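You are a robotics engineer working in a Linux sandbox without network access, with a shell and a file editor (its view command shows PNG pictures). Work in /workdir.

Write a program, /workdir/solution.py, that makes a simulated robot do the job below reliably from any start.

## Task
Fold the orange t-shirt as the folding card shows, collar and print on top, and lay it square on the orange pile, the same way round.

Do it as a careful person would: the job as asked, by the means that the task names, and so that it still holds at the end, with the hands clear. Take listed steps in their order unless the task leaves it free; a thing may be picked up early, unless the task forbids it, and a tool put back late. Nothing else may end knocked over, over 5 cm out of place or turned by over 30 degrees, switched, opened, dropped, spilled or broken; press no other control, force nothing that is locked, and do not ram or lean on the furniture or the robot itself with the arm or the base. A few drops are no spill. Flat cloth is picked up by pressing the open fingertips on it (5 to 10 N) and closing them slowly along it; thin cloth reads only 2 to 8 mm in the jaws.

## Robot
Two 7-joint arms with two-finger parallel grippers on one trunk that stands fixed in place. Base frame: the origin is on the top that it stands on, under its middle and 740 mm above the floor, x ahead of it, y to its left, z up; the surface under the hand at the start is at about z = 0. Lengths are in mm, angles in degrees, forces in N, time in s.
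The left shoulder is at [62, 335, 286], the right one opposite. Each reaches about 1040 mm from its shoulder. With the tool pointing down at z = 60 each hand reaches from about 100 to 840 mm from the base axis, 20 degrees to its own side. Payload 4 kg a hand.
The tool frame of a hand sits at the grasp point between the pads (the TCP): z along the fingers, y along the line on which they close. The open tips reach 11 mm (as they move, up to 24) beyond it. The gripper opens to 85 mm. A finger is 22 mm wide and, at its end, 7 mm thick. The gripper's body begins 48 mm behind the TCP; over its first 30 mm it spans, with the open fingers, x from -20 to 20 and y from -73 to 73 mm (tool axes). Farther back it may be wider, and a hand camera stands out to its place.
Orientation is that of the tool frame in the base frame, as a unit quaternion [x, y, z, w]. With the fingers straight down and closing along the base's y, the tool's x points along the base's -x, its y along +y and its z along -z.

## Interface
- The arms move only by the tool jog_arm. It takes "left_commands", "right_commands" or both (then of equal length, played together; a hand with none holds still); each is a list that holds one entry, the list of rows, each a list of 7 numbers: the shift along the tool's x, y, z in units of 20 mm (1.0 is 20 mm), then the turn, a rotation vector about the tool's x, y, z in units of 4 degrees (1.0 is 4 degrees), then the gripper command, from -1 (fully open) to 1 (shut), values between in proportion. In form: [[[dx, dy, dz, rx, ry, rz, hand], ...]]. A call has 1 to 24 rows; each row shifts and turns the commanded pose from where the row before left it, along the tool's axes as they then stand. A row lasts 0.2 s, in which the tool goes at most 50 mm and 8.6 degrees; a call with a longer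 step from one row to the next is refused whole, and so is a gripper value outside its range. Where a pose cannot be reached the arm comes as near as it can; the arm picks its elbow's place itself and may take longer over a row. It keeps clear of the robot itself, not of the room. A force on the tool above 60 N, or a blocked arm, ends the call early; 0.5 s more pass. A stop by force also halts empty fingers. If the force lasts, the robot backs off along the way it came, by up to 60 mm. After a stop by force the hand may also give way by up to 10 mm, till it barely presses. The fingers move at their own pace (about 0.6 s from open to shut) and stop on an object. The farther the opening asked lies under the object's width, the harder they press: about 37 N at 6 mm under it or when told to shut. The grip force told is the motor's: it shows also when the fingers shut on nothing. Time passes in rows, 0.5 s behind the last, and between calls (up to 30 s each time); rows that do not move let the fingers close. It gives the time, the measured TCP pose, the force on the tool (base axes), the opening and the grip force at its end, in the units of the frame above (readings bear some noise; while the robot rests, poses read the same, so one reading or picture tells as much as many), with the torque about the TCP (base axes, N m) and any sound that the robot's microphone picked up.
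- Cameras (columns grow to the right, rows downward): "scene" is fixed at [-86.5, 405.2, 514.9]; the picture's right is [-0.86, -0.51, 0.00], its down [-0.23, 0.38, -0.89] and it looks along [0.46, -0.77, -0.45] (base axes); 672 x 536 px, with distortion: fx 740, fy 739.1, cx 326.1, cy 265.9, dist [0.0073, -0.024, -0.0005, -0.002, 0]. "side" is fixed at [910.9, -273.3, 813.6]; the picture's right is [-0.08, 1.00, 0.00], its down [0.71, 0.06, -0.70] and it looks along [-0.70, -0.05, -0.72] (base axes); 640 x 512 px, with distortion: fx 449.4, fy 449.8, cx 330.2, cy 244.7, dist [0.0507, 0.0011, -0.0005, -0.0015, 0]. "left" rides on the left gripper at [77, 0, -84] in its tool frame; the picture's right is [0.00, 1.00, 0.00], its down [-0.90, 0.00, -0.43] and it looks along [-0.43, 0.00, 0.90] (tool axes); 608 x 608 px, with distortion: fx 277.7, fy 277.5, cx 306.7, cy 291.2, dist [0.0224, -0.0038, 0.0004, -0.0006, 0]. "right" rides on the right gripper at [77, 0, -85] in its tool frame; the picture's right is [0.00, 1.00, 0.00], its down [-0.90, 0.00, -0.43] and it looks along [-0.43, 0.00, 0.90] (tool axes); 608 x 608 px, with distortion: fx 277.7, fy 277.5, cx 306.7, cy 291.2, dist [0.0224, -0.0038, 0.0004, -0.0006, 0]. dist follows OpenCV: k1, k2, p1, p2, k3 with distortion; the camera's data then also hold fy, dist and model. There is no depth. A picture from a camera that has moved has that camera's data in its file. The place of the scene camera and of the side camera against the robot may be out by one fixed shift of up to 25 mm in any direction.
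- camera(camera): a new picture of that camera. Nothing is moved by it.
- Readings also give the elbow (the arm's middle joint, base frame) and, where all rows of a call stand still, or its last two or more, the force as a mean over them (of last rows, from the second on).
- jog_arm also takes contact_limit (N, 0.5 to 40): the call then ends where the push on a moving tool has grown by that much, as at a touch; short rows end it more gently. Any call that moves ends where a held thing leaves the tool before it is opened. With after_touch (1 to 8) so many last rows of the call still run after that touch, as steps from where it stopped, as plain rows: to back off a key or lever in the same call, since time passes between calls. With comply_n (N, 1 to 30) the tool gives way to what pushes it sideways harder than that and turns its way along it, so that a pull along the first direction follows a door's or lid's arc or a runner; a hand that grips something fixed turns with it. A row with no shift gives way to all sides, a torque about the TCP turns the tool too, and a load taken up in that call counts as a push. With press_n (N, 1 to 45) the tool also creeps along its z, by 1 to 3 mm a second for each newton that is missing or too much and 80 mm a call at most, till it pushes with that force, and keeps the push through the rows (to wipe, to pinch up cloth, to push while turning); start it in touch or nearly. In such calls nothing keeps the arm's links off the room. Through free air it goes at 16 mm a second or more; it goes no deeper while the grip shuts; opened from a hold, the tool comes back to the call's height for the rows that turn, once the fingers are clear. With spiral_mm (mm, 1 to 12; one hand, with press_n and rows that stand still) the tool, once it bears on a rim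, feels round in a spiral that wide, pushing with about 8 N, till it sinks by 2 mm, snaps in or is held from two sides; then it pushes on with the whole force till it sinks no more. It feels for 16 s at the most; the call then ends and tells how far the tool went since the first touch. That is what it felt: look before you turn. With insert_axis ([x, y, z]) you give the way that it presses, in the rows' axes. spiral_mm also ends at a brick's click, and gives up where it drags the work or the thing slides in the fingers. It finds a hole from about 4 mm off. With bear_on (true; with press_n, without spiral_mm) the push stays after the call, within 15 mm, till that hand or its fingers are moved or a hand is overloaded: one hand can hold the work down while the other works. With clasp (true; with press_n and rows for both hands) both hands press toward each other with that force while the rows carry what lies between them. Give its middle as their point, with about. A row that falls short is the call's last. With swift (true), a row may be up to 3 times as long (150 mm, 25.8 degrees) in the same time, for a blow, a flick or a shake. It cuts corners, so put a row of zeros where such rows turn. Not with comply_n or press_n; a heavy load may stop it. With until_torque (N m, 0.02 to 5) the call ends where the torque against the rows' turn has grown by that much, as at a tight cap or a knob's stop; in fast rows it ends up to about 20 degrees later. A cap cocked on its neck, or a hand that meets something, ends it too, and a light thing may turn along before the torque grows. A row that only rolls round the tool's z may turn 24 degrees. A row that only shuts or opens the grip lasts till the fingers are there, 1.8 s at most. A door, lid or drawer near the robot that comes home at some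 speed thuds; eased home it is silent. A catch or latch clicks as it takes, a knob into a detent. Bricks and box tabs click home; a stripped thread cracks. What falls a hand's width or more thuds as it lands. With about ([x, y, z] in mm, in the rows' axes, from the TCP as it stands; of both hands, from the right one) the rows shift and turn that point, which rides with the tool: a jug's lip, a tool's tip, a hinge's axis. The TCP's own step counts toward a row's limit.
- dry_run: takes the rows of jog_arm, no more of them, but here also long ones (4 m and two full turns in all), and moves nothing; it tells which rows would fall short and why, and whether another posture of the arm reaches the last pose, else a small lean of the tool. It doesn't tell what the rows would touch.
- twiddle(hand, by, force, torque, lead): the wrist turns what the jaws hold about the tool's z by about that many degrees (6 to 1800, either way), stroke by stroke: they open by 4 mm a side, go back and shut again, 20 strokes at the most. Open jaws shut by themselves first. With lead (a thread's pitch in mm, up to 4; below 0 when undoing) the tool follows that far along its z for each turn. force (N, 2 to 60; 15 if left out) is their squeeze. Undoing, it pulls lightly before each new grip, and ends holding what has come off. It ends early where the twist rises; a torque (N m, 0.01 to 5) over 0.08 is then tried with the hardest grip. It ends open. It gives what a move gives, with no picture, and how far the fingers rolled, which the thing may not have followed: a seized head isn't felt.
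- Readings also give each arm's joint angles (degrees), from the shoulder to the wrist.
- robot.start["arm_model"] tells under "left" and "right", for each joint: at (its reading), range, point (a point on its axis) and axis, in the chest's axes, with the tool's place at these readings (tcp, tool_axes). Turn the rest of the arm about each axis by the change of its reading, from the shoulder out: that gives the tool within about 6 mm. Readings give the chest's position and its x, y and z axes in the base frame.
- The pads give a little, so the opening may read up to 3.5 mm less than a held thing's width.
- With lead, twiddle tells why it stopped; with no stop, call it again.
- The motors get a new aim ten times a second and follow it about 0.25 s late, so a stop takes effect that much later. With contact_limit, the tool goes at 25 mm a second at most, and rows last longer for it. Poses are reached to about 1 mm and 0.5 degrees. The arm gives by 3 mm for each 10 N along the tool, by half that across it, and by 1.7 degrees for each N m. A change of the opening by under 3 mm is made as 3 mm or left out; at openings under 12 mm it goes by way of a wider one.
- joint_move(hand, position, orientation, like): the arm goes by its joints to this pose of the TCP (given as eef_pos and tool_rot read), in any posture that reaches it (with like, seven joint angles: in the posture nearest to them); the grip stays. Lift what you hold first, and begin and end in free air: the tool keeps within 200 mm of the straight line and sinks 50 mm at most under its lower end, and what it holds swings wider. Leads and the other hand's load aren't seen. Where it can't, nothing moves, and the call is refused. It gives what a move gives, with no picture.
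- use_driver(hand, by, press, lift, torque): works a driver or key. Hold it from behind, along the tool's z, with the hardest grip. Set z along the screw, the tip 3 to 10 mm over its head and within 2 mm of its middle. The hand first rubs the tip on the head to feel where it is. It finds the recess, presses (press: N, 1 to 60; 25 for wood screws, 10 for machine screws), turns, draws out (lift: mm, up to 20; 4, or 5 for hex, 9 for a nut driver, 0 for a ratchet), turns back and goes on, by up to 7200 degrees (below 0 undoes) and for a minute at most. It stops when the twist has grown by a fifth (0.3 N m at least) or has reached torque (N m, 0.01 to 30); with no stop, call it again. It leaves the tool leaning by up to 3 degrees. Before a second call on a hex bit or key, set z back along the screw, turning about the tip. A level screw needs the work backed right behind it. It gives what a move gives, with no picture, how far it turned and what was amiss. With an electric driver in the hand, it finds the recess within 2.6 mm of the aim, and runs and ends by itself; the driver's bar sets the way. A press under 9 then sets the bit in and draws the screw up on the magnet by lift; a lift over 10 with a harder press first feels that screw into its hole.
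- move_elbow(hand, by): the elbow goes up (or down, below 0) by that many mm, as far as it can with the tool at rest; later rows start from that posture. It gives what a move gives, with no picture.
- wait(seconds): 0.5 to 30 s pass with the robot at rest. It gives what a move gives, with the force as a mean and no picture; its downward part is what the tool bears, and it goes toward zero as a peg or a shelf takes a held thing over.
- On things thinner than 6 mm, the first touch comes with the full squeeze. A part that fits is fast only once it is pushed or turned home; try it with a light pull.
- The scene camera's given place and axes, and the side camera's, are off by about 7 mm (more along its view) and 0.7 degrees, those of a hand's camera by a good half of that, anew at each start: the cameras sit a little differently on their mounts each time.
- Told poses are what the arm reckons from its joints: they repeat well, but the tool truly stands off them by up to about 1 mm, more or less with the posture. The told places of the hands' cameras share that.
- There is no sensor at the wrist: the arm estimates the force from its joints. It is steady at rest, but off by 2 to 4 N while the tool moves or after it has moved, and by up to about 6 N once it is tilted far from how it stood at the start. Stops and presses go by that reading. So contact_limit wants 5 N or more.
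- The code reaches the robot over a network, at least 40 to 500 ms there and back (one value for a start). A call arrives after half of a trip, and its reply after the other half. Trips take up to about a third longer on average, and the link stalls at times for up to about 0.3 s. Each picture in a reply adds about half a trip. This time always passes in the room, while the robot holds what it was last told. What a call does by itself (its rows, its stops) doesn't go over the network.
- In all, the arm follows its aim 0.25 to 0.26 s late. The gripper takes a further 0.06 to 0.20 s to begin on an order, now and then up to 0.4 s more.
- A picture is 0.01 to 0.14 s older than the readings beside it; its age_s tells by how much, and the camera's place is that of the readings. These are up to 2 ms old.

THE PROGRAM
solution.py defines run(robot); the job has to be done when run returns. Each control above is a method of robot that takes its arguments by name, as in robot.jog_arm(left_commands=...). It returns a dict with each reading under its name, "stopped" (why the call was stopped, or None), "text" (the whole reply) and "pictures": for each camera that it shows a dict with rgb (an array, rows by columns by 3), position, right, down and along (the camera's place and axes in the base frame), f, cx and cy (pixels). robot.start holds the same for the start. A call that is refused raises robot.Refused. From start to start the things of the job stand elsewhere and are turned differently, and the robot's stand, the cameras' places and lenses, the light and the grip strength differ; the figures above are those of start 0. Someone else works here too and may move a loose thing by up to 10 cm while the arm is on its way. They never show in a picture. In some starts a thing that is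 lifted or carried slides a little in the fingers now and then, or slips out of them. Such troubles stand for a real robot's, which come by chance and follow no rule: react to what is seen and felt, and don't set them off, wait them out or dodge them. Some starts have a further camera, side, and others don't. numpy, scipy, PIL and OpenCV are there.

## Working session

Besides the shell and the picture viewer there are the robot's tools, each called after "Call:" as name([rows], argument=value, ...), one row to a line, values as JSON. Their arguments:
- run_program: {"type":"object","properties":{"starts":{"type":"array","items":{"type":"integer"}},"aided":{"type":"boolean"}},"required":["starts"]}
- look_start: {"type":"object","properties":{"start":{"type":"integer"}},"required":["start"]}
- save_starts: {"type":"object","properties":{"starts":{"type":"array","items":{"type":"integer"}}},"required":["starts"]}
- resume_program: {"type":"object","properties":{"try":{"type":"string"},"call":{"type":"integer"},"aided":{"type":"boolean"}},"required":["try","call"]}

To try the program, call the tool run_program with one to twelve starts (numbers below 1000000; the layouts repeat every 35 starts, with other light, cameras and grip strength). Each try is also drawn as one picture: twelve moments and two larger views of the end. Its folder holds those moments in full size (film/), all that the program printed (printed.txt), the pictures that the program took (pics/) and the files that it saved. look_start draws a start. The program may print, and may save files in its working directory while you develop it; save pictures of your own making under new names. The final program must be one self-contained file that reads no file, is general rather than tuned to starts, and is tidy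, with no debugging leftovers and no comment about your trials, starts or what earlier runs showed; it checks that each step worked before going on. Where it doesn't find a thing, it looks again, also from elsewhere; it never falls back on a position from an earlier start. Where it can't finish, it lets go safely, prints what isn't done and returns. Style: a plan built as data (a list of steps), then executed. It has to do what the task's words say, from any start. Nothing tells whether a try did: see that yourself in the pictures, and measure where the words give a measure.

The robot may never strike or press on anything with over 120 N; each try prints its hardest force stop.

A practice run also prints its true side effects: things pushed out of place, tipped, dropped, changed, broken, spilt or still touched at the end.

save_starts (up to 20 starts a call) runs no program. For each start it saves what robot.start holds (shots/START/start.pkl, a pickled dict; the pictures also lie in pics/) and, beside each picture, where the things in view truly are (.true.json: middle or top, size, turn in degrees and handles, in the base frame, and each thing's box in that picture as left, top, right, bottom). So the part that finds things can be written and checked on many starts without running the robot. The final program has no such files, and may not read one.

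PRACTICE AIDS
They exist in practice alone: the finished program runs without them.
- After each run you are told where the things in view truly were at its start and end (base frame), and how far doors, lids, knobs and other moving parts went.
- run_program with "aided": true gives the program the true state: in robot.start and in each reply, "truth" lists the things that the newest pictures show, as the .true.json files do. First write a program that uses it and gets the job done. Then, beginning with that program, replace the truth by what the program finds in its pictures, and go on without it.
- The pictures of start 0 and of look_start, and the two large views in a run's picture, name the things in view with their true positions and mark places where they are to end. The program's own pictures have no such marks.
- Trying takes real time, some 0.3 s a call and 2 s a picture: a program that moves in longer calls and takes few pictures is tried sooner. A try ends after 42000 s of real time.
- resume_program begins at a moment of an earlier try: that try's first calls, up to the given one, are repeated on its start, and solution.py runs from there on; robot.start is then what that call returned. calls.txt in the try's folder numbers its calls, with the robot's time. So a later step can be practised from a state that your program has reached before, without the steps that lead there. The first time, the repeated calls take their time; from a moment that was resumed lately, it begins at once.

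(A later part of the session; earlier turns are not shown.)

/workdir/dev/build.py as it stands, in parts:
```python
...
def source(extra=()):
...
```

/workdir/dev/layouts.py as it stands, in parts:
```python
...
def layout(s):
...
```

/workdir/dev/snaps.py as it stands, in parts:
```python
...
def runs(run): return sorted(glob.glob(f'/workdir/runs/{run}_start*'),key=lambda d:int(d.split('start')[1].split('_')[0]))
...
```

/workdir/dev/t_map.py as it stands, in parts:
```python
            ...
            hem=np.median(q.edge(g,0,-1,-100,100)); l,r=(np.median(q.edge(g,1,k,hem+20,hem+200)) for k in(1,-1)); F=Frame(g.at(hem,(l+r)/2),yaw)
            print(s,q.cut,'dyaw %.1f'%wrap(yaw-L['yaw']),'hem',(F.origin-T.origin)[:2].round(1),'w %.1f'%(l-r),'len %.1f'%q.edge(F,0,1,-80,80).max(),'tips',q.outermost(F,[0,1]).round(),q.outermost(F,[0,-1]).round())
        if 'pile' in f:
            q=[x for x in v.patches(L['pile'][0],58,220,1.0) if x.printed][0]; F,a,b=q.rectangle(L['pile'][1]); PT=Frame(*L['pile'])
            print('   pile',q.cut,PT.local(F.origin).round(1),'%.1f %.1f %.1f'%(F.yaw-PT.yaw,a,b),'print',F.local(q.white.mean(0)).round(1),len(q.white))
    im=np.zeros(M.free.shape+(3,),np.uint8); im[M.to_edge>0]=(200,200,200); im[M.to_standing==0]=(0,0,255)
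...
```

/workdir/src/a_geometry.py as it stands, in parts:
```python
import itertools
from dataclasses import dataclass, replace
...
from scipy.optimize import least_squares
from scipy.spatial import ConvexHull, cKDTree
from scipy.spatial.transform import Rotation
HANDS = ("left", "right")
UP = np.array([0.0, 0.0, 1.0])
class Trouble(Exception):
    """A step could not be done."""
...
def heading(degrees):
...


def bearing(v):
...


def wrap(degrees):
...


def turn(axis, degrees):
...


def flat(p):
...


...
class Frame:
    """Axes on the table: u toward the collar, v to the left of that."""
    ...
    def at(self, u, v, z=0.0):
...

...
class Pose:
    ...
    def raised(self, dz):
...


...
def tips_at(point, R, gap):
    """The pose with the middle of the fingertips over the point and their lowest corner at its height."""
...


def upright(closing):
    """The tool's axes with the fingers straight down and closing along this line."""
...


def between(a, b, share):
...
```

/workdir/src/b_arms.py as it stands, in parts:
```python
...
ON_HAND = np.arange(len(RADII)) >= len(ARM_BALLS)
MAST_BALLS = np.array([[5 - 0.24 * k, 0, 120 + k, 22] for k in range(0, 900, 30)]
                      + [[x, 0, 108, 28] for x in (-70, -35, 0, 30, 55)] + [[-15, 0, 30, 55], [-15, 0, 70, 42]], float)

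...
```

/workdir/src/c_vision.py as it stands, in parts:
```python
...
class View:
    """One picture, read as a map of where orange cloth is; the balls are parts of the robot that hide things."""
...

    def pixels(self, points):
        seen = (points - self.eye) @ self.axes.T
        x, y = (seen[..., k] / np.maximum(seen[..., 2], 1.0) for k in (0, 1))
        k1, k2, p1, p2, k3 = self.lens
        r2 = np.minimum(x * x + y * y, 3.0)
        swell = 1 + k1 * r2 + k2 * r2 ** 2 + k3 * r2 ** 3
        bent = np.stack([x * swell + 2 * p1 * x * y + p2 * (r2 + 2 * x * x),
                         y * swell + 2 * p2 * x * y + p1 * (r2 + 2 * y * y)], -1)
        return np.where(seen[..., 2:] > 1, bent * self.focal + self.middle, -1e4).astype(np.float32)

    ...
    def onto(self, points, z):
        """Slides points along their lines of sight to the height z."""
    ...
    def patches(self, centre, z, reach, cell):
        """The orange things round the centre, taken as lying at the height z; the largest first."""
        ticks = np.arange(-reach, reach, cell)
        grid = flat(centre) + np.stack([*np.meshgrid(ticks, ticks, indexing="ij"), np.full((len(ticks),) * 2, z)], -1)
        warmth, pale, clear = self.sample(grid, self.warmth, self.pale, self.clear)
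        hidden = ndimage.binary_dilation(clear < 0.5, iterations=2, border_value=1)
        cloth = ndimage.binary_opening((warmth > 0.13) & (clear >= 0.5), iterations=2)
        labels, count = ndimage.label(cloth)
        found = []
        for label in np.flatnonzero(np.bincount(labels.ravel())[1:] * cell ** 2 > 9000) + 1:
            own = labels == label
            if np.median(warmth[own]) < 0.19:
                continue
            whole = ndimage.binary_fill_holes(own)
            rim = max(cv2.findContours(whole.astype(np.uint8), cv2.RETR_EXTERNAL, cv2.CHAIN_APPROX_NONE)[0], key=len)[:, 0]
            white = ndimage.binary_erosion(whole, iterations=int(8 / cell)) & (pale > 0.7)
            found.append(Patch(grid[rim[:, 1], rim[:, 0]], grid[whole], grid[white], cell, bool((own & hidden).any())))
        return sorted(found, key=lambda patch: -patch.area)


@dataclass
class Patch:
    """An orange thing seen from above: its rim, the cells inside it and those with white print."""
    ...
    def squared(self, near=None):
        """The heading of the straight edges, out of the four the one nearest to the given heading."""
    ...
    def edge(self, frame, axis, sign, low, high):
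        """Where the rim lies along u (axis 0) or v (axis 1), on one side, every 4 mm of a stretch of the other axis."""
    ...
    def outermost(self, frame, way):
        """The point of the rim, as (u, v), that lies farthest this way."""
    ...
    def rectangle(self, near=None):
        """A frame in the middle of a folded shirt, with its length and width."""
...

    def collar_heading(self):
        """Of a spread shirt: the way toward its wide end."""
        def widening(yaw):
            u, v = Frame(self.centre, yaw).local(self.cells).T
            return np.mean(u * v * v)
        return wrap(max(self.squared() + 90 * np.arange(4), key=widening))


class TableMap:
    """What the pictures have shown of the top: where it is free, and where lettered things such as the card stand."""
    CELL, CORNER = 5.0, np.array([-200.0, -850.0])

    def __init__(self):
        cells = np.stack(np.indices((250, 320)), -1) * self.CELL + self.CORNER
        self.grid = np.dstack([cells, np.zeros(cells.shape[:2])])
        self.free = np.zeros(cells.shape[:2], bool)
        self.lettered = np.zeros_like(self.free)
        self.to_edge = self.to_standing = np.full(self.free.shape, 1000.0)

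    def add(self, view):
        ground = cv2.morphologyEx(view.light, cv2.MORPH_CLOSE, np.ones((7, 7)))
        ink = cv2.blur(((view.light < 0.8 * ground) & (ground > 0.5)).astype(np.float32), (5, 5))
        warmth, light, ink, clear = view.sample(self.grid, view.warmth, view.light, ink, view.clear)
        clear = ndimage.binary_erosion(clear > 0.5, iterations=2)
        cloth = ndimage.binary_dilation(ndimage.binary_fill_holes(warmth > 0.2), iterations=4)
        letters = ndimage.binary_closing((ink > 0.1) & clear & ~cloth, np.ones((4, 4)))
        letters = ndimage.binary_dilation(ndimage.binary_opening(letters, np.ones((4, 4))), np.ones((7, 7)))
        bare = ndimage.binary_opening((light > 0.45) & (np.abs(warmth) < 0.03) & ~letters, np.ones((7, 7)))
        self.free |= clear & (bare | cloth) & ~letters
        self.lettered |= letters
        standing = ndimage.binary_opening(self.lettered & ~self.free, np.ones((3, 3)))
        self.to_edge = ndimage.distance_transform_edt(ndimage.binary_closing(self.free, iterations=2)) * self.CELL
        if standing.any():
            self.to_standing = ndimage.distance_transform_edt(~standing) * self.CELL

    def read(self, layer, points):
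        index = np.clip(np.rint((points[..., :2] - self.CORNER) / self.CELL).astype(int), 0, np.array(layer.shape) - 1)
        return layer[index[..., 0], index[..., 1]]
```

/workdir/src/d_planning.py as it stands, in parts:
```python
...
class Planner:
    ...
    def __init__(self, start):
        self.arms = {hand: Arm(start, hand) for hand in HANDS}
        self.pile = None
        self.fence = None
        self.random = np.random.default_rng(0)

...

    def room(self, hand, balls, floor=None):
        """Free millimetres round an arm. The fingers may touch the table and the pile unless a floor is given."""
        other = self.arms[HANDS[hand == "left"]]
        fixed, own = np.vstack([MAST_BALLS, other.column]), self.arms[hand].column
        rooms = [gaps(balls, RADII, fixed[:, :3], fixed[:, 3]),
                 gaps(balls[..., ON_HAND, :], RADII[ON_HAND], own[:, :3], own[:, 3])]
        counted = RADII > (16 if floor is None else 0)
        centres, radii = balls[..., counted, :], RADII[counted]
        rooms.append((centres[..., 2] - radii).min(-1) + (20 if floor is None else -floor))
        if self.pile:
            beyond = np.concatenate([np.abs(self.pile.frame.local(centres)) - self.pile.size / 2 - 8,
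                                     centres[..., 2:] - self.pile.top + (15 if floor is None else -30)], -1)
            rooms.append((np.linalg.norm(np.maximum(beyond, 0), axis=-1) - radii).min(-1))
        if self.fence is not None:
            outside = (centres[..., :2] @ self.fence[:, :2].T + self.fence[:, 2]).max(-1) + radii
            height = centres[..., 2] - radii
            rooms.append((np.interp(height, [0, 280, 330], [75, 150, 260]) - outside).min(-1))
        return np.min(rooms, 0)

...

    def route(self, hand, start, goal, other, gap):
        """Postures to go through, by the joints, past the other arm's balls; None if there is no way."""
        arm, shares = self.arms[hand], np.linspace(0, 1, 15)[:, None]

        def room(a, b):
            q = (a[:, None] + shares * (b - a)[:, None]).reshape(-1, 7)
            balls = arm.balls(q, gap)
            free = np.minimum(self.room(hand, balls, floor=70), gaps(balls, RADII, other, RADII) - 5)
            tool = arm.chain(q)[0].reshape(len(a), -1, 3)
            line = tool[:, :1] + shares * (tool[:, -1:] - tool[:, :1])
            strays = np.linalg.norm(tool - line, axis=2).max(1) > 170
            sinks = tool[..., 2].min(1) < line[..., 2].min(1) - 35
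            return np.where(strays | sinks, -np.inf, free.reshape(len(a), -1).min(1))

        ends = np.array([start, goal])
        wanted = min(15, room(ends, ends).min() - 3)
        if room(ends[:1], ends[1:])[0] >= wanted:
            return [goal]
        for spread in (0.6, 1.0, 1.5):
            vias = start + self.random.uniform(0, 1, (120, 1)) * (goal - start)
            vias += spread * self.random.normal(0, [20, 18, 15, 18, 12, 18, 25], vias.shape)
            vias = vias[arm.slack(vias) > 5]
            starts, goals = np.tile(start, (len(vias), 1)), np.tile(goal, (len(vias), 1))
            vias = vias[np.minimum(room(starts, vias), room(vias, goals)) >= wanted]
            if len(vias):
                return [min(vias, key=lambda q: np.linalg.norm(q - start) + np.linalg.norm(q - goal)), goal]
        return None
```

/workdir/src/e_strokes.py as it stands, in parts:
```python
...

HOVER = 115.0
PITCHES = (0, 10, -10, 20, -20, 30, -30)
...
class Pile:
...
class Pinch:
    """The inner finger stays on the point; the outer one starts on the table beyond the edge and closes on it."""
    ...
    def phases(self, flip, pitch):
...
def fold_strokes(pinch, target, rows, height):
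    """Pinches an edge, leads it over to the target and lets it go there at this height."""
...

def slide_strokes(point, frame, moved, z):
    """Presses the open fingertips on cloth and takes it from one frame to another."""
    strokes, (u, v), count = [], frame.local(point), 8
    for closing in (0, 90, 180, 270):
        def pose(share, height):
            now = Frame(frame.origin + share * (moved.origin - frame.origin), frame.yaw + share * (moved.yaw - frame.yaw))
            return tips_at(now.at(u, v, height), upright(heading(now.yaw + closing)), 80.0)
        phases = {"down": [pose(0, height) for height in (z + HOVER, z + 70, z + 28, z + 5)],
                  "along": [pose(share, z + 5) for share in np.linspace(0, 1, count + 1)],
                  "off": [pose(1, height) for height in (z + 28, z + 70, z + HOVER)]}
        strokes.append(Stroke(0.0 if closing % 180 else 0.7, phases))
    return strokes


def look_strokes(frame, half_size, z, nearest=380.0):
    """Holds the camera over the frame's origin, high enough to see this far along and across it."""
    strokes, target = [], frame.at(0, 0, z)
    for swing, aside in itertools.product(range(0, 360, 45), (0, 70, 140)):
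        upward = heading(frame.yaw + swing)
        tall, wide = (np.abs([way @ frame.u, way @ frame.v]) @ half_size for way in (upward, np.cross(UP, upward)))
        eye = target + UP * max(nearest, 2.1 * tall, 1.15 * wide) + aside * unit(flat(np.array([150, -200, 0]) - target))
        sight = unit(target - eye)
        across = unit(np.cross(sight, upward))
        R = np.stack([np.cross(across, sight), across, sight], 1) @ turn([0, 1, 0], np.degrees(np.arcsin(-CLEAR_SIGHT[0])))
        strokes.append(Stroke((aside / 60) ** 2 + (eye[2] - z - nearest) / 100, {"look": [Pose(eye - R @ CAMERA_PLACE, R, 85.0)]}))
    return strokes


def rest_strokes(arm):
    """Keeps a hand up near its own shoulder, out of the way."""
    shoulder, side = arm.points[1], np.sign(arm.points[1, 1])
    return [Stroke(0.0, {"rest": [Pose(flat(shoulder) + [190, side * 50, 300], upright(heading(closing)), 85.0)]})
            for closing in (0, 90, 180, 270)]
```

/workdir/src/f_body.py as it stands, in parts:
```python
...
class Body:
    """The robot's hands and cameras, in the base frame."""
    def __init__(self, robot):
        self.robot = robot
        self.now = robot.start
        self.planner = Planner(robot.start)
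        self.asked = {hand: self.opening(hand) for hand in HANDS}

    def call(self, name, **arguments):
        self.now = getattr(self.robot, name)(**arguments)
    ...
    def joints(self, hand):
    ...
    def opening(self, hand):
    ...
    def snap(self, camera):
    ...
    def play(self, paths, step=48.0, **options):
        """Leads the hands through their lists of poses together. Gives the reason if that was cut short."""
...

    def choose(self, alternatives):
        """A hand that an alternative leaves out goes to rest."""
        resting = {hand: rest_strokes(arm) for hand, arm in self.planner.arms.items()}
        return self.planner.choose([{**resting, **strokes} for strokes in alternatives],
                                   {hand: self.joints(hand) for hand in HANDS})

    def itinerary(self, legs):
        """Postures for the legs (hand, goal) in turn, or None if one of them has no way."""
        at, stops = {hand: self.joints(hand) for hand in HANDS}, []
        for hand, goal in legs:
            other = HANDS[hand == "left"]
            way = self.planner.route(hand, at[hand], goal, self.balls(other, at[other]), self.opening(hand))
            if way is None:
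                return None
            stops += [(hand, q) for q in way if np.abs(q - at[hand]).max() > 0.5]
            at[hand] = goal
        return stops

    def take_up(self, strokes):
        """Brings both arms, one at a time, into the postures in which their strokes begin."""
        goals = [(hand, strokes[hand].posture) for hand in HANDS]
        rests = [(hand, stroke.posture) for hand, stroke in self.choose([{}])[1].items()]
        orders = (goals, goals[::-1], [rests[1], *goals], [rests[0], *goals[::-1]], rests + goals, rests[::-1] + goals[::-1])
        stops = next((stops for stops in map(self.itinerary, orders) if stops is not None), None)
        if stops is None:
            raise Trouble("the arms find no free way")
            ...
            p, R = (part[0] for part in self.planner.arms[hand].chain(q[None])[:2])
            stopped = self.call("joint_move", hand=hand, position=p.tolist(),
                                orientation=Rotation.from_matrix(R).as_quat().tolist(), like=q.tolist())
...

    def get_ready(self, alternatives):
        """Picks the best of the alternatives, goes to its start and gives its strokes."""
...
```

View /workdir/view/a.png

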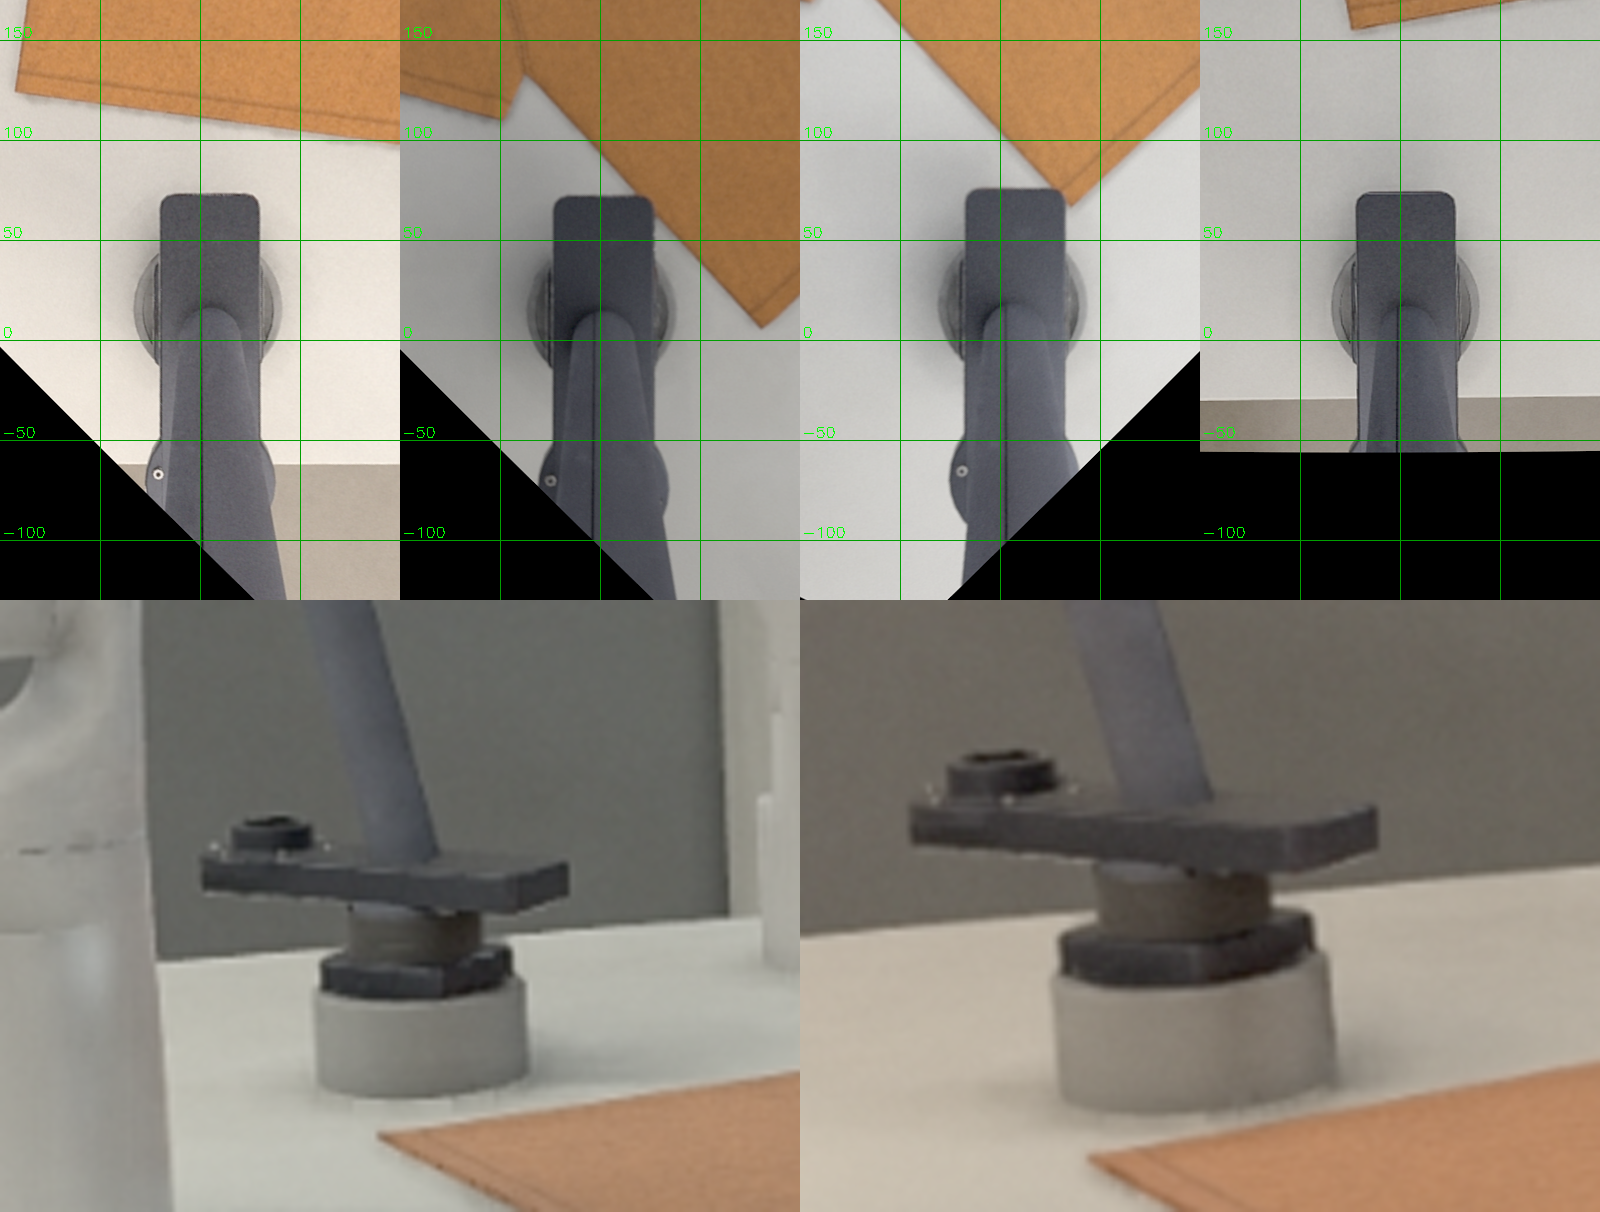

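```bash
cd /workdir; python3 - <<'E'
s=open('src/b_arms.py').read()
s=s.replace("for x in (-70, -35, 0, 30, 55)] + [[-15, 0, 30, 55], [-15, 0, 70, 42]]","for x in (-75, -40, 0, 28, 52)] + [[0, 0, 25, 52], [0, 0, 65, 42]]").replace("[[x, 0, 108, 28]","[[x, 0, 105, 28]").replace("[[5 - 0.24 * k, 0, 120 + k, 22]","[[-0.24 * k, 0, 120 + k, 22]")
open('src/b_arms.py','w').write(s)

s=open('src/c_vision.py').read()
s=s.replace('''    def pixels(self, points):''','''    def remounted(self, fix):
        """The same view with its camera shifted (mm) and turned (degrees) along and about its own axes."""
        view = copy.copy(self)
        view.eye = self.eye + fix[:3] @ self.axes
        view.axes = Rotation.from_rotvec(np.radians(fix[3:])).as_matrix() @ self.axes
        return view

    def pixels(self, points):''')
s=s.replace("bool((own & hidden).any())","(own & hidden).sum() * cell > 50")
s=s.replace('''

class TableMap:''','''

def fit_mount(views, rims, z):
    """The fix of a hand camera's mount under which the rims that it saw of one flat thing agree, and the misfit left."""
    rays = [(rim - view.eye) @ view.axes.T for view, rim in zip(views, rims)]

    def outlines(fix):
        return [view.onto(view.eye + ray @ view.axes, z)[:, :2] for view, ray in zip((v.remounted(fix) for v in views), rays)]

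    fix = np.zeros(6)
    for _ in range(6):
        lines, matches = outlines(fix), []
        for a, b in itertools.combinations(range(len(views)), 2):
            nearest = cKDTree(lines[b]).query(lines[a][::6])[1]
            along = (np.roll(lines[b], -5, 0) - np.roll(lines[b], 5, 0))[nearest]
            matches.append((a, b, nearest, along[:, ::-1] * [1, -1] / np.maximum(np.linalg.norm(along, axis=1), 1)[:, None]))

        def misfit(fix):
            lines = outlines(fix)
            return np.concatenate([((lines[a][::6] - lines[b][nearest]) * normals).sum(1) for a, b, nearest, normals in matches])

        fix = least_squares(lambda fix: np.r_[misfit(fix) / 2, fix / [3, 3, 3, 0.4, 0.4, 0.4]], fix, loss="soft_l1").x
    return fix, np.abs(misfit(fix)).mean()


class TableMap:''')
s=s.replace('''        if standing.any():
            self.to_standing = ndimage.distance_transform_edt(~standing) * self.CELL
''','''        if standing.any():
            leaning = sum(ndimage.shift(standing, depth * self.away[:2] / self.CELL, order=0) for depth in (0, 35, 70))
            self.to_standing = ndimage.distance_transform_edt(leaning == 0) * self.CELL
            self.to_edge[leaning > 0] = 0
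''').replace('''        self.to_edge = self.to_standing = np.full''','''        self.away = heading(0)
        self.to_edge = self.to_standing = np.full''')
open('src/c_vision.py','w').write(s)

s=open('src/a_geometry.py').read()
s=s.replace("import itertools","import copy\nimport itertools").replace("ConvexHull, ","")
open('src/a_geometry.py','w').write(s)

s=open('src/d_planning.py').read()
a=s.index("        self.fence = None"); b=s.index("    def room(")
s=s[:a]+'''        self.table = TableMap()
        self.random = np.random.default_rng(0)

'''+s[b:]
a=s.index("        if self.fence is not None"); b=s.index("        return np.min(rooms, 0)")
s=s[:a]+'''        aside = self.table.read(self.table.to_standing, centres) + np.clip(centres[..., 2], 0, 200) / 10
        rooms.append((np.hypot(aside, np.maximum(centres[..., 2] - STANDING_HEIGHT, 0)) - radii).min(-1))
'''+s[b:]
s=s.replace('''@dataclass
class Stroke''','''STANDING_HEIGHT = 275.0
WRIST_TO_TCP = 309.0


@dataclass
class Stroke''')
s=s.replace('''    def route(''','''    def unease(self, alternatives, frame, places):
        """A quick guess at how awkward the strokes would be with the frame moved to each of the places."""
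        def of_hand(hand, stroke):
            tools = np.array([pose.p for pose in stroke.poses if pose.p[2] < 60])
            wrists = np.array([pose.p - WRIST_TO_TCP * pose.R[:, 2] for pose in stroke.poses if pose.p[2] < 60])
            reach = np.linalg.norm(carried(wrists, frame, places) - self.arms[hand].points[1], axis=2)
            off_mast = np.linalg.norm(carried(tools, frame, places)[..., :2] - [30, 0], axis=2)
            return sum((np.maximum(short, 0).max(1) / 35) ** 2 for short in (285 - reach, reach - 670, 1.5 * (150 - off_mast)))
        return np.min([sum(of_hand(hand, strokes[0]) for hand, strokes in alternative.items())
                       for alternative in alternatives], 0)

    def route(''')
open('src/d_planning.py','w').write(s)

s=open('src/a_geometry.py').read()
s=s.replace('''@dataclass
class Pose:''','''def carried(points, frame, places):
    """Where the points would lie if the frame were taken to each of the places (other frames)."""
    local = frame.local(points)
    origins, axes = np.array([place.origin for place in places]), np.array([[place.u, place.v] for place in places])
    return origins[:, None] + local @ axes + points[:, 2:] * UP


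@dataclass
class Pose:''')
open('src/a_geometry.py','w').write(s)

s=open('src/e_strokes.py').read()
s=s.replace("[190, side * 50, 300]","[170, side * 50, 350]")
s=s.replace('''def slide_strokes(''','''def lay_phases(pile, length, flip):
    """Stands a shirt that hangs by its collar end on the pile's far end and lays it down toward the collar."""
    frame, hang = pile.frame, length - T["bite"]
    axes = lambda lean: turn(frame.v, lean) @ upright(-flip * frame.u)
    foot, end = -length / 2, -length / 2 + hang - T["short"]
    poses = [tips_at(frame.at(foot + 5, 0, pile.top + hang + rise), axes(T["lean0"]), 0.0) for rise in (35, 5)]
    for angle in np.linspace(0, np.pi / 2, 9)[1:]:
        norm = (np.sin(angle) ** 1.4 + np.cos(angle) ** 1.4) ** (1 / 1.4)
        point = frame.at(foot + (end - foot) * np.sin(angle) / norm, 0, pile.top + T["low"] + (hang - T["low"]) * np.cos(angle) / norm)
        poses.append(tips_at(point, axes(np.interp(angle, [0, np.pi / 2], [T["lean0"], T["lean"]])), 0.0))
    R, gap = axes(T["lean"]), T["gap"]
    opened = tips_at(frame.at(end + gap / 2 - 4, 0, pile.top + T["low"] + T["dz"]), R, gap)
    ahead = lambda way, dz: replace(opened, p=opened.p + way * frame.u + dz * UP)
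    w = T["sweep"]
    off = [opened, ahead(0.5, 0), ahead(w / 2, 0), ahead(w, 0), ahead(w + 8, 30), ahead(w + 8, 70), ahead(w, HOVER)]
    return {"poise": poses[:1], "lay": poses[1:], "off": off}


def carry_strokes(packet, length, pile):
    """Pinches the folded shirt at its collar end, lets it hang, turns it round and lays it on the pile."""
    pinch = Pinch(packet.at(length / 2 - T["bite"], 0), packet.u, T["bite"] + 12, T["rolls"], 14)
    hang, strokes = length - T["bite"], []
    half_turn = (pile.frame.yaw + 180 - packet.yaw) % 360
    for flip, spin in itertools.product((1, -1), (half_turn, half_turn - 360)):
        laying = lay_phases(pile, length, flip)
        lift = [tips_at(pinch.point - back * hang * packet.u + z * UP, pinch.axes(flip, 0, roll), 0.0) for back, z, roll in
                ((0.1, 0.25 * hang, pinch.rolls[1]), (0.35, 0.6 * hang, pinch.rolls[1] / 2), (0.7, hang, 0), (0.7, pile.top + hang + 35, 0))]
        start, goal = lift[-1], laying["poise"][0]
        level = replace(goal, R=turn(UP, -spin) @ goal.R)
        across = [between(start, level, share) for share in np.linspace(0, 1, 9)[1:]]
        across = [replace(pose, R=turn(UP, spin * (k + 1) / 8) @ pose.R) for k, pose in enumerate(across)]
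        strokes.append(Stroke(abs(spin) / 180, {**pinch.phases(flip, 0), "lift": lift, "across": across, **laying}))
    return strokes


def slide_strokes(''')
s=s.replace("HOVER = 115.0",'T = dict(bite=60, rolls=(5, 15), short=6, low=12, lean0=10, lean=20, gap=28, dz=0, sweep=45)\nHOVER = 115.0')
open('src/e_strokes.py','w').write(s)

s=open('src/f_body.py').read()
s=s.replace('''        self.asked = {hand: self.opening(hand) for hand in HANDS}
''','''        self.asked = {hand: self.opening(hand) for hand in HANDS}
        self.mount = np.zeros(6)
''')
s=s.replace('''    def choose(self, alternatives):''','''    def perform(self, strokes, phase, **options):
        """Plays one phase of the strokes that have it."""
        return self.play({hand: stroke.phases[phase] for hand, stroke in strokes.items() if phase in stroke.phases}, **options)

    def press(self, strokes, phase, force):
        """Plays a phase with the fingertips pressing, from the height at which they stand."""
        paths = {}
        for hand, stroke in strokes.items():
            if phase in stroke.phases:
                run = stroke.phases[phase]
                paths[hand] = [pose.raised(self.pose(hand).p[2] - run[0].p[2]) for pose in run[:1] + run]
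        return self.play(paths, step=25.0, press_n=force)

    def choose(self, alternatives):''')
s=s.replace('''            stops += [(hand, q) for q in way if np.abs(q - at[hand]).max() > 0.5]
''','''            stops += [(hand, q) for q in way]
''')
s=s.replace('''        goals = [(hand, strokes[hand].posture) for hand in HANDS]
        rests = [(hand, stroke.posture) for hand, stroke in self.choose([{}])[1].items()]
''','''        resting = self.choose([{}])[1]
        goals, rests = ([(hand, chosen[hand].posture) for hand in HANDS] for chosen in (strokes, resting))
''')
s=s.replace('''            stopped = self.call("joint_move"''','''            if np.linalg.norm(p - self.pose(hand).p) < 6 and np.abs(q - self.joints(hand)).max() < 10:
                continue
            stopped = self.call("joint_move"''')
open('src/f_body.py','w').write(s)
E
cat > src/g_job.py <<'E'


# ---------------------------------------------------------------- the job

SURVEY_SPOTS = ((380, -200), (380, 150), (450, -450), (200, -450))
SIDE_BITE, HEM_BITE = 26.0, 30.0
HOLDING = 0.8  # least opening with cloth in the jaws


class Job:
    def __init__(self, robot):
        self.body = Body(robot)
        self.planner = self.body.planner
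        self.table = self.planner.table
        self.frame = None   # of the shirt: at the middle of its hem, later in the middle of the folded shirt
        self.patch = None   # the shirt as last seen
        self.length = None
        self.sides = {}     # where its edges lie along v: 1 on the left, -1 on the right

    # ------------------------------------------------------------ looking

    def look(self, frame, half_size, z, wanted, swings=None):
        """A picture from above that shows the wanted thing whole; looks from higher up and elsewhere if need be."""
        half_size = np.array(half_size, float)
        for attempt in range(4):
            strokes = look_strokes(frame, half_size + 45 * attempt, z, swings if attempt < 2 else None)
            self.body.get_ready([{"right": strokes}])
            self.body.play({"right": [replace(self.body.pose("right"), gap=85.0)]})
            view = self.body.snap("right").remounted(self.body.mount)
            self.table.add(view)
            found = list(filter(wanted, view.patches(frame.origin, z, np.linalg.norm(half_size) + 110, 1.25)))
            if found:
                patch = min(found, key=lambda patch: np.linalg.norm(patch.centre - frame.origin))
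                if not patch.cut:
                    return view, patch
                frame = Frame(patch.centre, frame.yaw + 45 * attempt)
        raise Trouble("it cannot be seen whole")

    def look_at_shirt(self, swings=None):
        spread = [abs(self.sides[sign]) + (130 if abs(self.sides[sign]) > 130 else 45) for sign in (1, -1)]
        middle = Frame(self.frame.at(self.length / 2, (spread[0] - spread[1]) / 2), self.frame.yaw)
        view, self.patch = self.look(middle, (self.length / 2 + 35, np.mean(spread)), 3.0, lambda patch: not patch.printed, swings)
        return view

    def settle_frame(self, sides):
        """Lays the frame on the hem and on those of the shirt's sides whose place is known."""
        patch = self.patch
        frame = Frame(patch.centre, patch.squared(self.frame.yaw))
        frame = Frame(frame.at(np.median(patch.edge(frame, 0, -1, -50, 50)), 0), frame.yaw)
        for _ in range(2):
            edges = {sign: patch.edge(frame, 1, sign, 20, 220) for sign in sides}
            slope = np.mean([np.median(edge[-20:] - edge[:20]) / (4 * (len(edge) - 20)) for edge in edges.values()])
            aside = np.mean([np.median(edge) - self.sides[sign] for sign, edge in edges.items()]) - 120 * slope
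            frame = Frame(frame.at(0, aside), frame.yaw + np.degrees(slope))
            frame = Frame(frame.at(np.median(patch.edge(frame, 0, -1, -70, 70)), 0), frame.yaw)
        self.frame = frame

    def look_at_pile(self, swings=None):
        pile = self.planner.pile
        view, patch = self.look(pile.frame, pile.size / 2 + 40, pile.top - 11, lambda patch: patch.printed, swings)
        frame, *size = patch.rectangle(patch.print_heading())
        self.planner.pile = Pile(frame, np.array(size), pile.top)
        return view, patch

    # ------------------------------------------------------------ steps

    def find_things(self):
        for hand in HANDS:
            self.table.add(self.body.view(self.body.now["pictures"][hand]))
        for spot in SURVEY_SPOTS:
            middle = Frame(np.array([*spot, 0.0]), 0.0)
            self.body.get_ready([{"right": look_strokes(middle, np.array([280, 500]), 0.0)}])
            view = self.body.snap("right")
            self.table.add(view)
            for patch in view.patches(middle.origin, 3.0, 700, 2.5):
                if patch.printed and not self.planner.pile:
                    centre = flat(view.onto(patch.white.mean(0), 60.0))
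                    self.planner.pile = Pile(Frame(centre, patch.squared()), np.array([240.0, 240.0]), 60.0)
                elif not patch.printed and patch.area > 70000 and (self.patch is None or patch.area > self.patch.area):
                    self.patch = patch
            if self.planner.pile and self.patch:
                return
        raise Trouble("the shirt or its pile is nowhere to be seen")

    def measure_shirt(self):
        """Looks at the flat shirt with the hand turned three ways, which also tells how the camera sits."""
        for _ in range(3):
            looks = []
            for swings in ((0,), (90, 270), (180,)):
                middle = Frame(self.patch.centre, self.patch.collar_heading())
                looks.append(self.look(middle, (260, 290), 3.0, lambda patch: patch.area > 70000 and not patch.printed, swings))
                self.patch = looks[-1][1]
            fix, misfit = fit_mount([view for view, _ in looks], [patch.rim for _, patch in looks], 3.0)
            if misfit < 1.5:
                break
        else:
            raise Trouble("the pictures of the shirt do not agree")
        self.body.mount = fix
        self.patch = looks[-1][0].remounted(fix).patches(self.patch.centre, 3.0, 450, 1.25)[0]
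        self.frame = Frame(self.patch.centre, self.patch.collar_heading())
        hem = np.median(self.patch.edge(self.frame, 0, -1, -50, 50))
        left, right = (np.median(self.patch.edge(self.frame, 1, sign, hem + 20, hem + 220)) for sign in (1, -1))
        self.sides = {1: (left - right) / 2, -1: (right - left) / 2}
        self.settle_frame((1, -1))
        self.length = self.patch.edge(self.frame, 0, 1, -80, 80).max()
        self.table.away = self.frame.u

    def measure_pile(self):
        """Finds the height of the pile from two sights of its print, then its size."""
        view, patch = self.look_at_pile()
        pose = self.body.pose("right")
        aside = pose.R[:, 1] * np.sign(pose.R[:, 1] @ (self.frame.at(self.length / 2, 0) - pose.p))
        self.body.play({"right": [replace(pose, p=pose.p + 130 * flat(aside))]})
        other = self.body.snap("right").remounted(self.body.mount)
        prints = [found.white.mean(0) for found in other.patches(patch.centre, patch.white[0, 2], 260, 1.25) if found.printed]
        if not prints:
            raise Trouble("the pile's print cannot be seen")
        heights = np.arange(5.0, 160.0)
        misses = [np.linalg.norm(view.onto(patch.white.mean(0), z) - other.onto(prints[0], z)) for z in heights]
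        self.planner.pile.top = heights[np.argmin(misses)]
        self.look_at_pile()

    def slide(self, moved):
        """Takes the shirt to another frame with the fingertips pressed on it."""
        centre = self.patch.centre
        way = carried(centre[None], self.frame, [moved])[0, 0] - centre
        u, v = self.frame.local(centre) + self.frame.local(self.frame.origin + way) / max(np.linalg.norm(way), 40) * [0.2 * self.length, 15]
        strokes = slide_strokes(self.frame.at(u, v), self.frame, moved, 2.0)
        strokes = self.body.get_ready([{hand: strokes} for hand in HANDS])
        self.body.perform(strokes, "down")
        self.body.press(strokes, "along", 6)
        self.body.perform(strokes, "off")
        self.frame = moved

    def better_place(self, ways, later=None, limit=6.0):
        """Where to slide the shirt so that the arms can work on it well, or None if it may stay."""
        cost = self.body.choose(ways(self.frame))[0]
        if cost < limit:
            return None
        frame, centre, pile = self.frame, self.patch.centre, self.planner.pile
        steps = np.array(list(itertools.product(range(-160, 161, 20), range(-160, 161, 20), range(-20, 21, 10))), float)
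        places = [Frame(centre + du * frame.u + dv * frame.v + turn(UP, spin) @ (frame.origin - centre), frame.yaw + spin)
                  for du, dv, spin in steps]
        rims = carried(self.patch.rim[::12], frame, places)
        off_pile = np.linalg.norm(np.maximum(np.abs(pile.frame.local(rims)) - pile.size / 2, 0), axis=2).min(1)
        fits = (self.table.read(self.table.to_edge, rims).min(1) > 10) & (off_pile > 35)
        effort = np.linalg.norm(steps * [1, 1, 3], axis=1) / 60
        effort += (np.maximum(70 - self.table.read(self.table.to_standing, rims).min(1), 0) / 25) ** 2
        if later:
            effort += 0.6 * self.planner.unease(later(frame), frame, places)
        guesses = np.where(fits, effort + self.planner.unease(ways(frame), frame, places), np.inf)
        best = (cost - 1.5, None)
        for _ in range(6):
            k = guesses.argmin()
            if np.isfinite(guesses[k]):
                total = self.body.choose(ways(places[k]))[0] + effort[k] / 2
                best = min(best, (total, places[k]), key=lambda pair: pair[0])
                guesses[np.linalg.norm((steps - steps[k]) * [1, 1, 2], axis=1) < 29] = np.inf
        return best[1]

    def pinch(self, strokes):
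        """Whether every hand that pinches has cloth in its jaws afterwards."""
        stopped = self.body.perform(strokes, "down") or self.body.press(strokes, "close", 7)
        return not stopped and self.holds(strokes)

    def holds(self, strokes):
        return all(self.body.opening(hand) >= HOLDING for hand, stroke in strokes.items() if "close" in stroke.phases)

    def undo_pinch(self, strokes):
        for stroke in strokes.values():
            if "close" in stroke.phases:
                stroke.phases["undo"] = [pose.raised(2) for pose in stroke.phases["close"][::-1]] + stroke.phases["down"][-2::-1]
        self.body.perform(strokes, "undo")

    def finish_phase(self, strokes, phase):
        """Plays a phase to its end although a hand loses its hold."""
        paths = {hand: stroke.phases[phase] for hand, stroke in strokes.items() if phase in stroke.phases}
        for _ in range(3):
            if not self.body.play(paths):
                return
            done = 1 + np.argmin(sum(np.array([np.linalg.norm(pose.p - self.body.pose(hand).p) for pose in path])
                                     for hand, path in paths.items()))
            paths = {hand: path[min(done, len(path) - 1):] for hand, path in paths.items()}
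        raise Trouble("the arms are held up")

    def fold(self, ways):
        strokes = self.body.get_ready(ways(self.frame))
        if not self.pinch(strokes):
            return self.undo_pinch(strokes)
        self.finish_phase(strokes, "over")
        self.finish_phase(strokes, "off")

    def side_ways(self, sign, line):
        """How the hands can fold in what lies beyond the line on one side; None if nothing does."""
        corner = np.median(self.patch.edge(self.frame, 1, sign, 10, 40)) * sign
        tip = self.patch.outermost(self.frame, [0, sign]) * [1, sign]
        grips = [(18.0, corner - SIDE_BITE)] if corner > line + 22 else []
        grips += [(tip[0] - 7, tip[1] - SIDE_BITE - 2)] if tip[1] > line + 22 and tip[0] > 150 else []

        def ways(frame):
            strokes = [fold_strokes(Pinch(frame.at(u, sign * v), sign * frame.v, SIDE_BITE + 11),
                                    frame.at(u, sign * (2 * line + 7 - v)), 10, 10) for u, v in grips]
            return [dict(zip(hands, strokes)) for hands in (HANDS, HANDS[::-1])]
        return ways if grips else None

    def hem_ways(self, frame):
        spread = self.planner.pile.size[1] / 2 - 25
        return [{hand: fold_strokes(Pinch(frame.at(HEM_BITE, sign * spread), -frame.u, HEM_BITE + 12, (4, 4), 7),
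                                    frame.at(self.length - HEM_BITE - T["hem"], sign * spread), 14, 18)
                 for hand, sign in zip(HANDS, (1, -1))}]

    def fold_side(self, sign):
        line = self.planner.pile.size[1] / 2 + 2
        for _ in range(5):
            self.look_at_shirt()
            self.settle_frame((-sign,))
            ways = self.side_ways(sign, line)
            if ways is None:
                self.sides[sign] = np.median(self.patch.edge(self.frame, 1, sign, 20, 220))
                return
            place = self.better_place(ways, self.hem_ways if sign > 0 else None)
            if place:
                self.slide(place)
            else:
                self.fold(ways)
        raise Trouble("the side does not stay folded")

    def look_at_packet(self):
        self.patch = self.look(self.frame, (160, 140), 9.0, lambda patch: not patch.printed)[1]
        self.frame, self.length, width = self.patch.rectangle(self.frame.yaw)
        return width

    def fold_hem(self):
        for attempt in range(5):
            if attempt:
                self.look_at_shirt()
            middle = (self.sides[1] + self.sides[-1]) / 2
            self.sides = {sign: side - middle for sign, side in self.sides.items()}
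            if np.ptp(self.frame.local(self.patch.rim)[:, 0]) < 0.7 * self.length:
                self.frame = Frame(self.patch.centre, self.frame.yaw)
                self.look_at_packet()
                return
            self.settle_frame((1, -1))
            place = self.better_place(self.hem_ways, limit=8.0)
            if place:
                self.slide(place)
            else:
                self.fold(self.hem_ways)
        raise Trouble("the hem does not stay folded")

    def carry_ways(self, frame):
        return [{"right": carry_strokes(frame, self.length, self.planner.pile)}]

    def turn_onto_pile(self):
        for _ in range(4):
            self.look_at_pile()
            self.look_at_packet()
            place = self.better_place(self.carry_ways)
            if place:
                self.slide(place)
                continue
            strokes = self.body.get_ready(self.carry_ways(self.frame))
            if not self.pinch(strokes):
                self.undo_pinch(strokes)
                continue
            for phase in ("lift", "across", "lay", "off"):
                self.finish_phase(strokes, phase)
                self.after(phase)
            return
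        raise Trouble("the folded shirt cannot be picked up")
E
python3 - <<'E'
s=open('/workdir/src/c_vision.py').read()
s=s.replace('''    def collar_heading(self):''','''    def print_heading(self):
        """Of a folded shirt: the way from its print toward its collar."""
        return bearing(self.centre - self.white.mean(0))

    def collar_heading(self):''')
open('/workdir/src/c_vision.py','w').write(s)
s=open('/workdir/src/e_strokes.py').read()
s=s.replace("def look_strokes(frame, half_size, z, nearest=380.0):","def look_strokes(frame, half_size, z, swings=None, nearest=380.0):").replace("itertools.product(range(0, 360, 45), (0, 70, 140))","itertools.product(swings or range(0, 360, 45), (0, 70, 140))").replace("T = dict(","T = dict(hem=22, ")
open('/workdir/src/e_strokes.py','w').write(s)
E
cat > dev/t_cal.py <<'E'
import sys; sys.path.insert(0,'dev')
from layouts import *
from snaps import *
import build,time; exec(build.source())
for d in runs(sys.argv[1]):
    s=int(d.split('start')[1]); L=layout(s); T_=Frame(L['hem'],L['yaw']); PT=Frame(*L['pile'])
    V=[View(p,p['balls']) for p in map(load,sorted(glob.glob(d+'/v*flat*.pkl')))]; S=[View(p,p['balls']) for p in map(load,sorted(glob.glob(d+'/v*survey*.pkl')))]
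    for W in (V,V+S):
        t0=time.time(); fix,mis=fit_mount(W,[v.patches(T_.at(230,0),3,400,1.25)[0].rim for v in W],3.); print(s,fix.round(2),'%.2f'%mis,'%.1fs'%(time.time()-t0),end=' ')
        q=V[0].remounted(fix).patches(T_.at(230,0),3,380,1.25)[0]; yaw=q.collar_heading(); g=Frame(q.centre,yaw)
        hem=np.median(q.edge(g,0,-1,-100,100)); l,r=(np.median(q.edge(g,1,k,hem+20,hem+200)) for k in(1,-1)); F=Frame(g.at(hem,(l+r)/2),yaw)
        print('dyaw %.1f'%wrap(yaw-L['yaw']),'hem',T_.local(F.origin).round(1),'w %.1f'%(l-r),'len %.1f'%q.edge(F,0,1,-80,80).max(),end=' ')
        P=[View(p,p['balls']).remounted(fix) for p in map(load,sorted(glob.glob(d+'/v*pile*.pkl')))]
        Q=[[x for x in v.patches(PT.origin,51,240,1.25) if x.printed][0] for v in P]
        H=np.arange(20,100,.5); z=H[np.argmin([np.linalg.norm(P[1].onto(Q[1].white.mean(0),h)-P[2].onto(Q[2].white.mean(0),h)) for h in H])]
        F,a,b=Q[0].rectangle(Q[0].print_heading()); print('pile z',z,PT.local(F.origin).round(1),'%.1f %.1f %.1f'%(wrap(F.yaw-PT.yaw),a,b))
E
python3 dev/t_cal.py 011
```

```text
2 [ 1.8  -3.58 -2.85 -0.05 -0.15 -0.  ] 0.40 0.2s dyaw 0.0 hem [-0.   0.1] w 328.9 len 445.3 pile z 55.0 [-0.2  1.1] 1.3 217.9 178.7
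2 [ 2.09 -3.   -6.21 -0.   -0.13  0.01] 0.41 0.3s dyaw 0.1 hem [-1.4  0. ] w 331.1 len 448.7 pile z 57.5 [0.1 1. ] 1.4 219.8 179.8
6 [ 1.54 -4.56  4.99  0.32  0.19  0.03] 0.40 0.3s dyaw -0.1 hem [2.2 0.7] w 326.2 len 441.7 pile z 52.0 [-1.8  1.5] 1.3 215.4 176.5
6 [ 1.86 -3.11 -0.87  0.36  0.15  0.24] 0.46 0.4s dyaw 0.2 hem [-0.4 -0.2] w 329.9 len 445.9 pile z 58.0 [-1.4  1.5] 1.5 219.1 179.0
14 [ 4.99 -0.57  7.43  0.38 -0.62 -0.13] 0.47 0.3s dyaw 0.0 hem [ 4.3 -0.1] w 324.0 len 439.2 pile z 47.5 [-1.7  0.9] 0.9 214.1 175.1
14 [ 6.37  1.92 -1.04  0.42 -0.5  -0.11] 0.52 0.3s dyaw -0.0 hem [ 0.2 -0.1] w 329.6 len 446.7 pile z 55.5 [-1.1  1. ] 0.8 219.3 179.3
18 [ 1.42 -3.55  0.03  0.23 -0.23  0.14] 0.46 0.2s dyaw 0.9 hem [ 1.7 -2.5] w 327.5 len 443.2 pile z 50.0 [-2.3  2. ] 2.7 216.1 177.4
18 [ 3.14 -0.37 -4.98  0.1   0.18 -0.6 ] 0.49 0.3s dyaw 0.0 hem [-0.8  0.7] w 330.8 len 448.1 pile z 56.5 [-1.6  1.1] 1.9 219.2 180.0
22 [-0.24  4.8   0.12  0.2  -0.34  0.35] 0.53 0.3s dyaw 0.3 hem [-0.5 -1.8] w 331.9 len 449.6 pile z 58.0 [-2.   0.8] 1.3 221.4 180.8
22 [-0.76  3.43  2.29  0.25 -0.29  0.06] 0.53 0.4s dyaw -0.0 hem [ 0.5 -0.5] w 330.4 len 447.1 pile z 54.5 [-2.1  0.8] 1.0 219.7 179.8
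25 [-1.81 -3.84  0.78 -0.09  0.26 -0.07] 0.36 0.2s dyaw 0.2 hem [ 2.1 -0.8] w 328.3 len 444.5 pile z 55.5 [-1.3  0.3] 2.0 217.0 177.5
25 [-2.13 -2.8  -2.12 -0.1   0.34 -0.4 ] 0.41 0.3s dyaw -0.2 hem [0.9 0.6] w 330.2 len 447.3 pile z 57.5 [-1.4  0.3] 1.7 218.7 179.2
```

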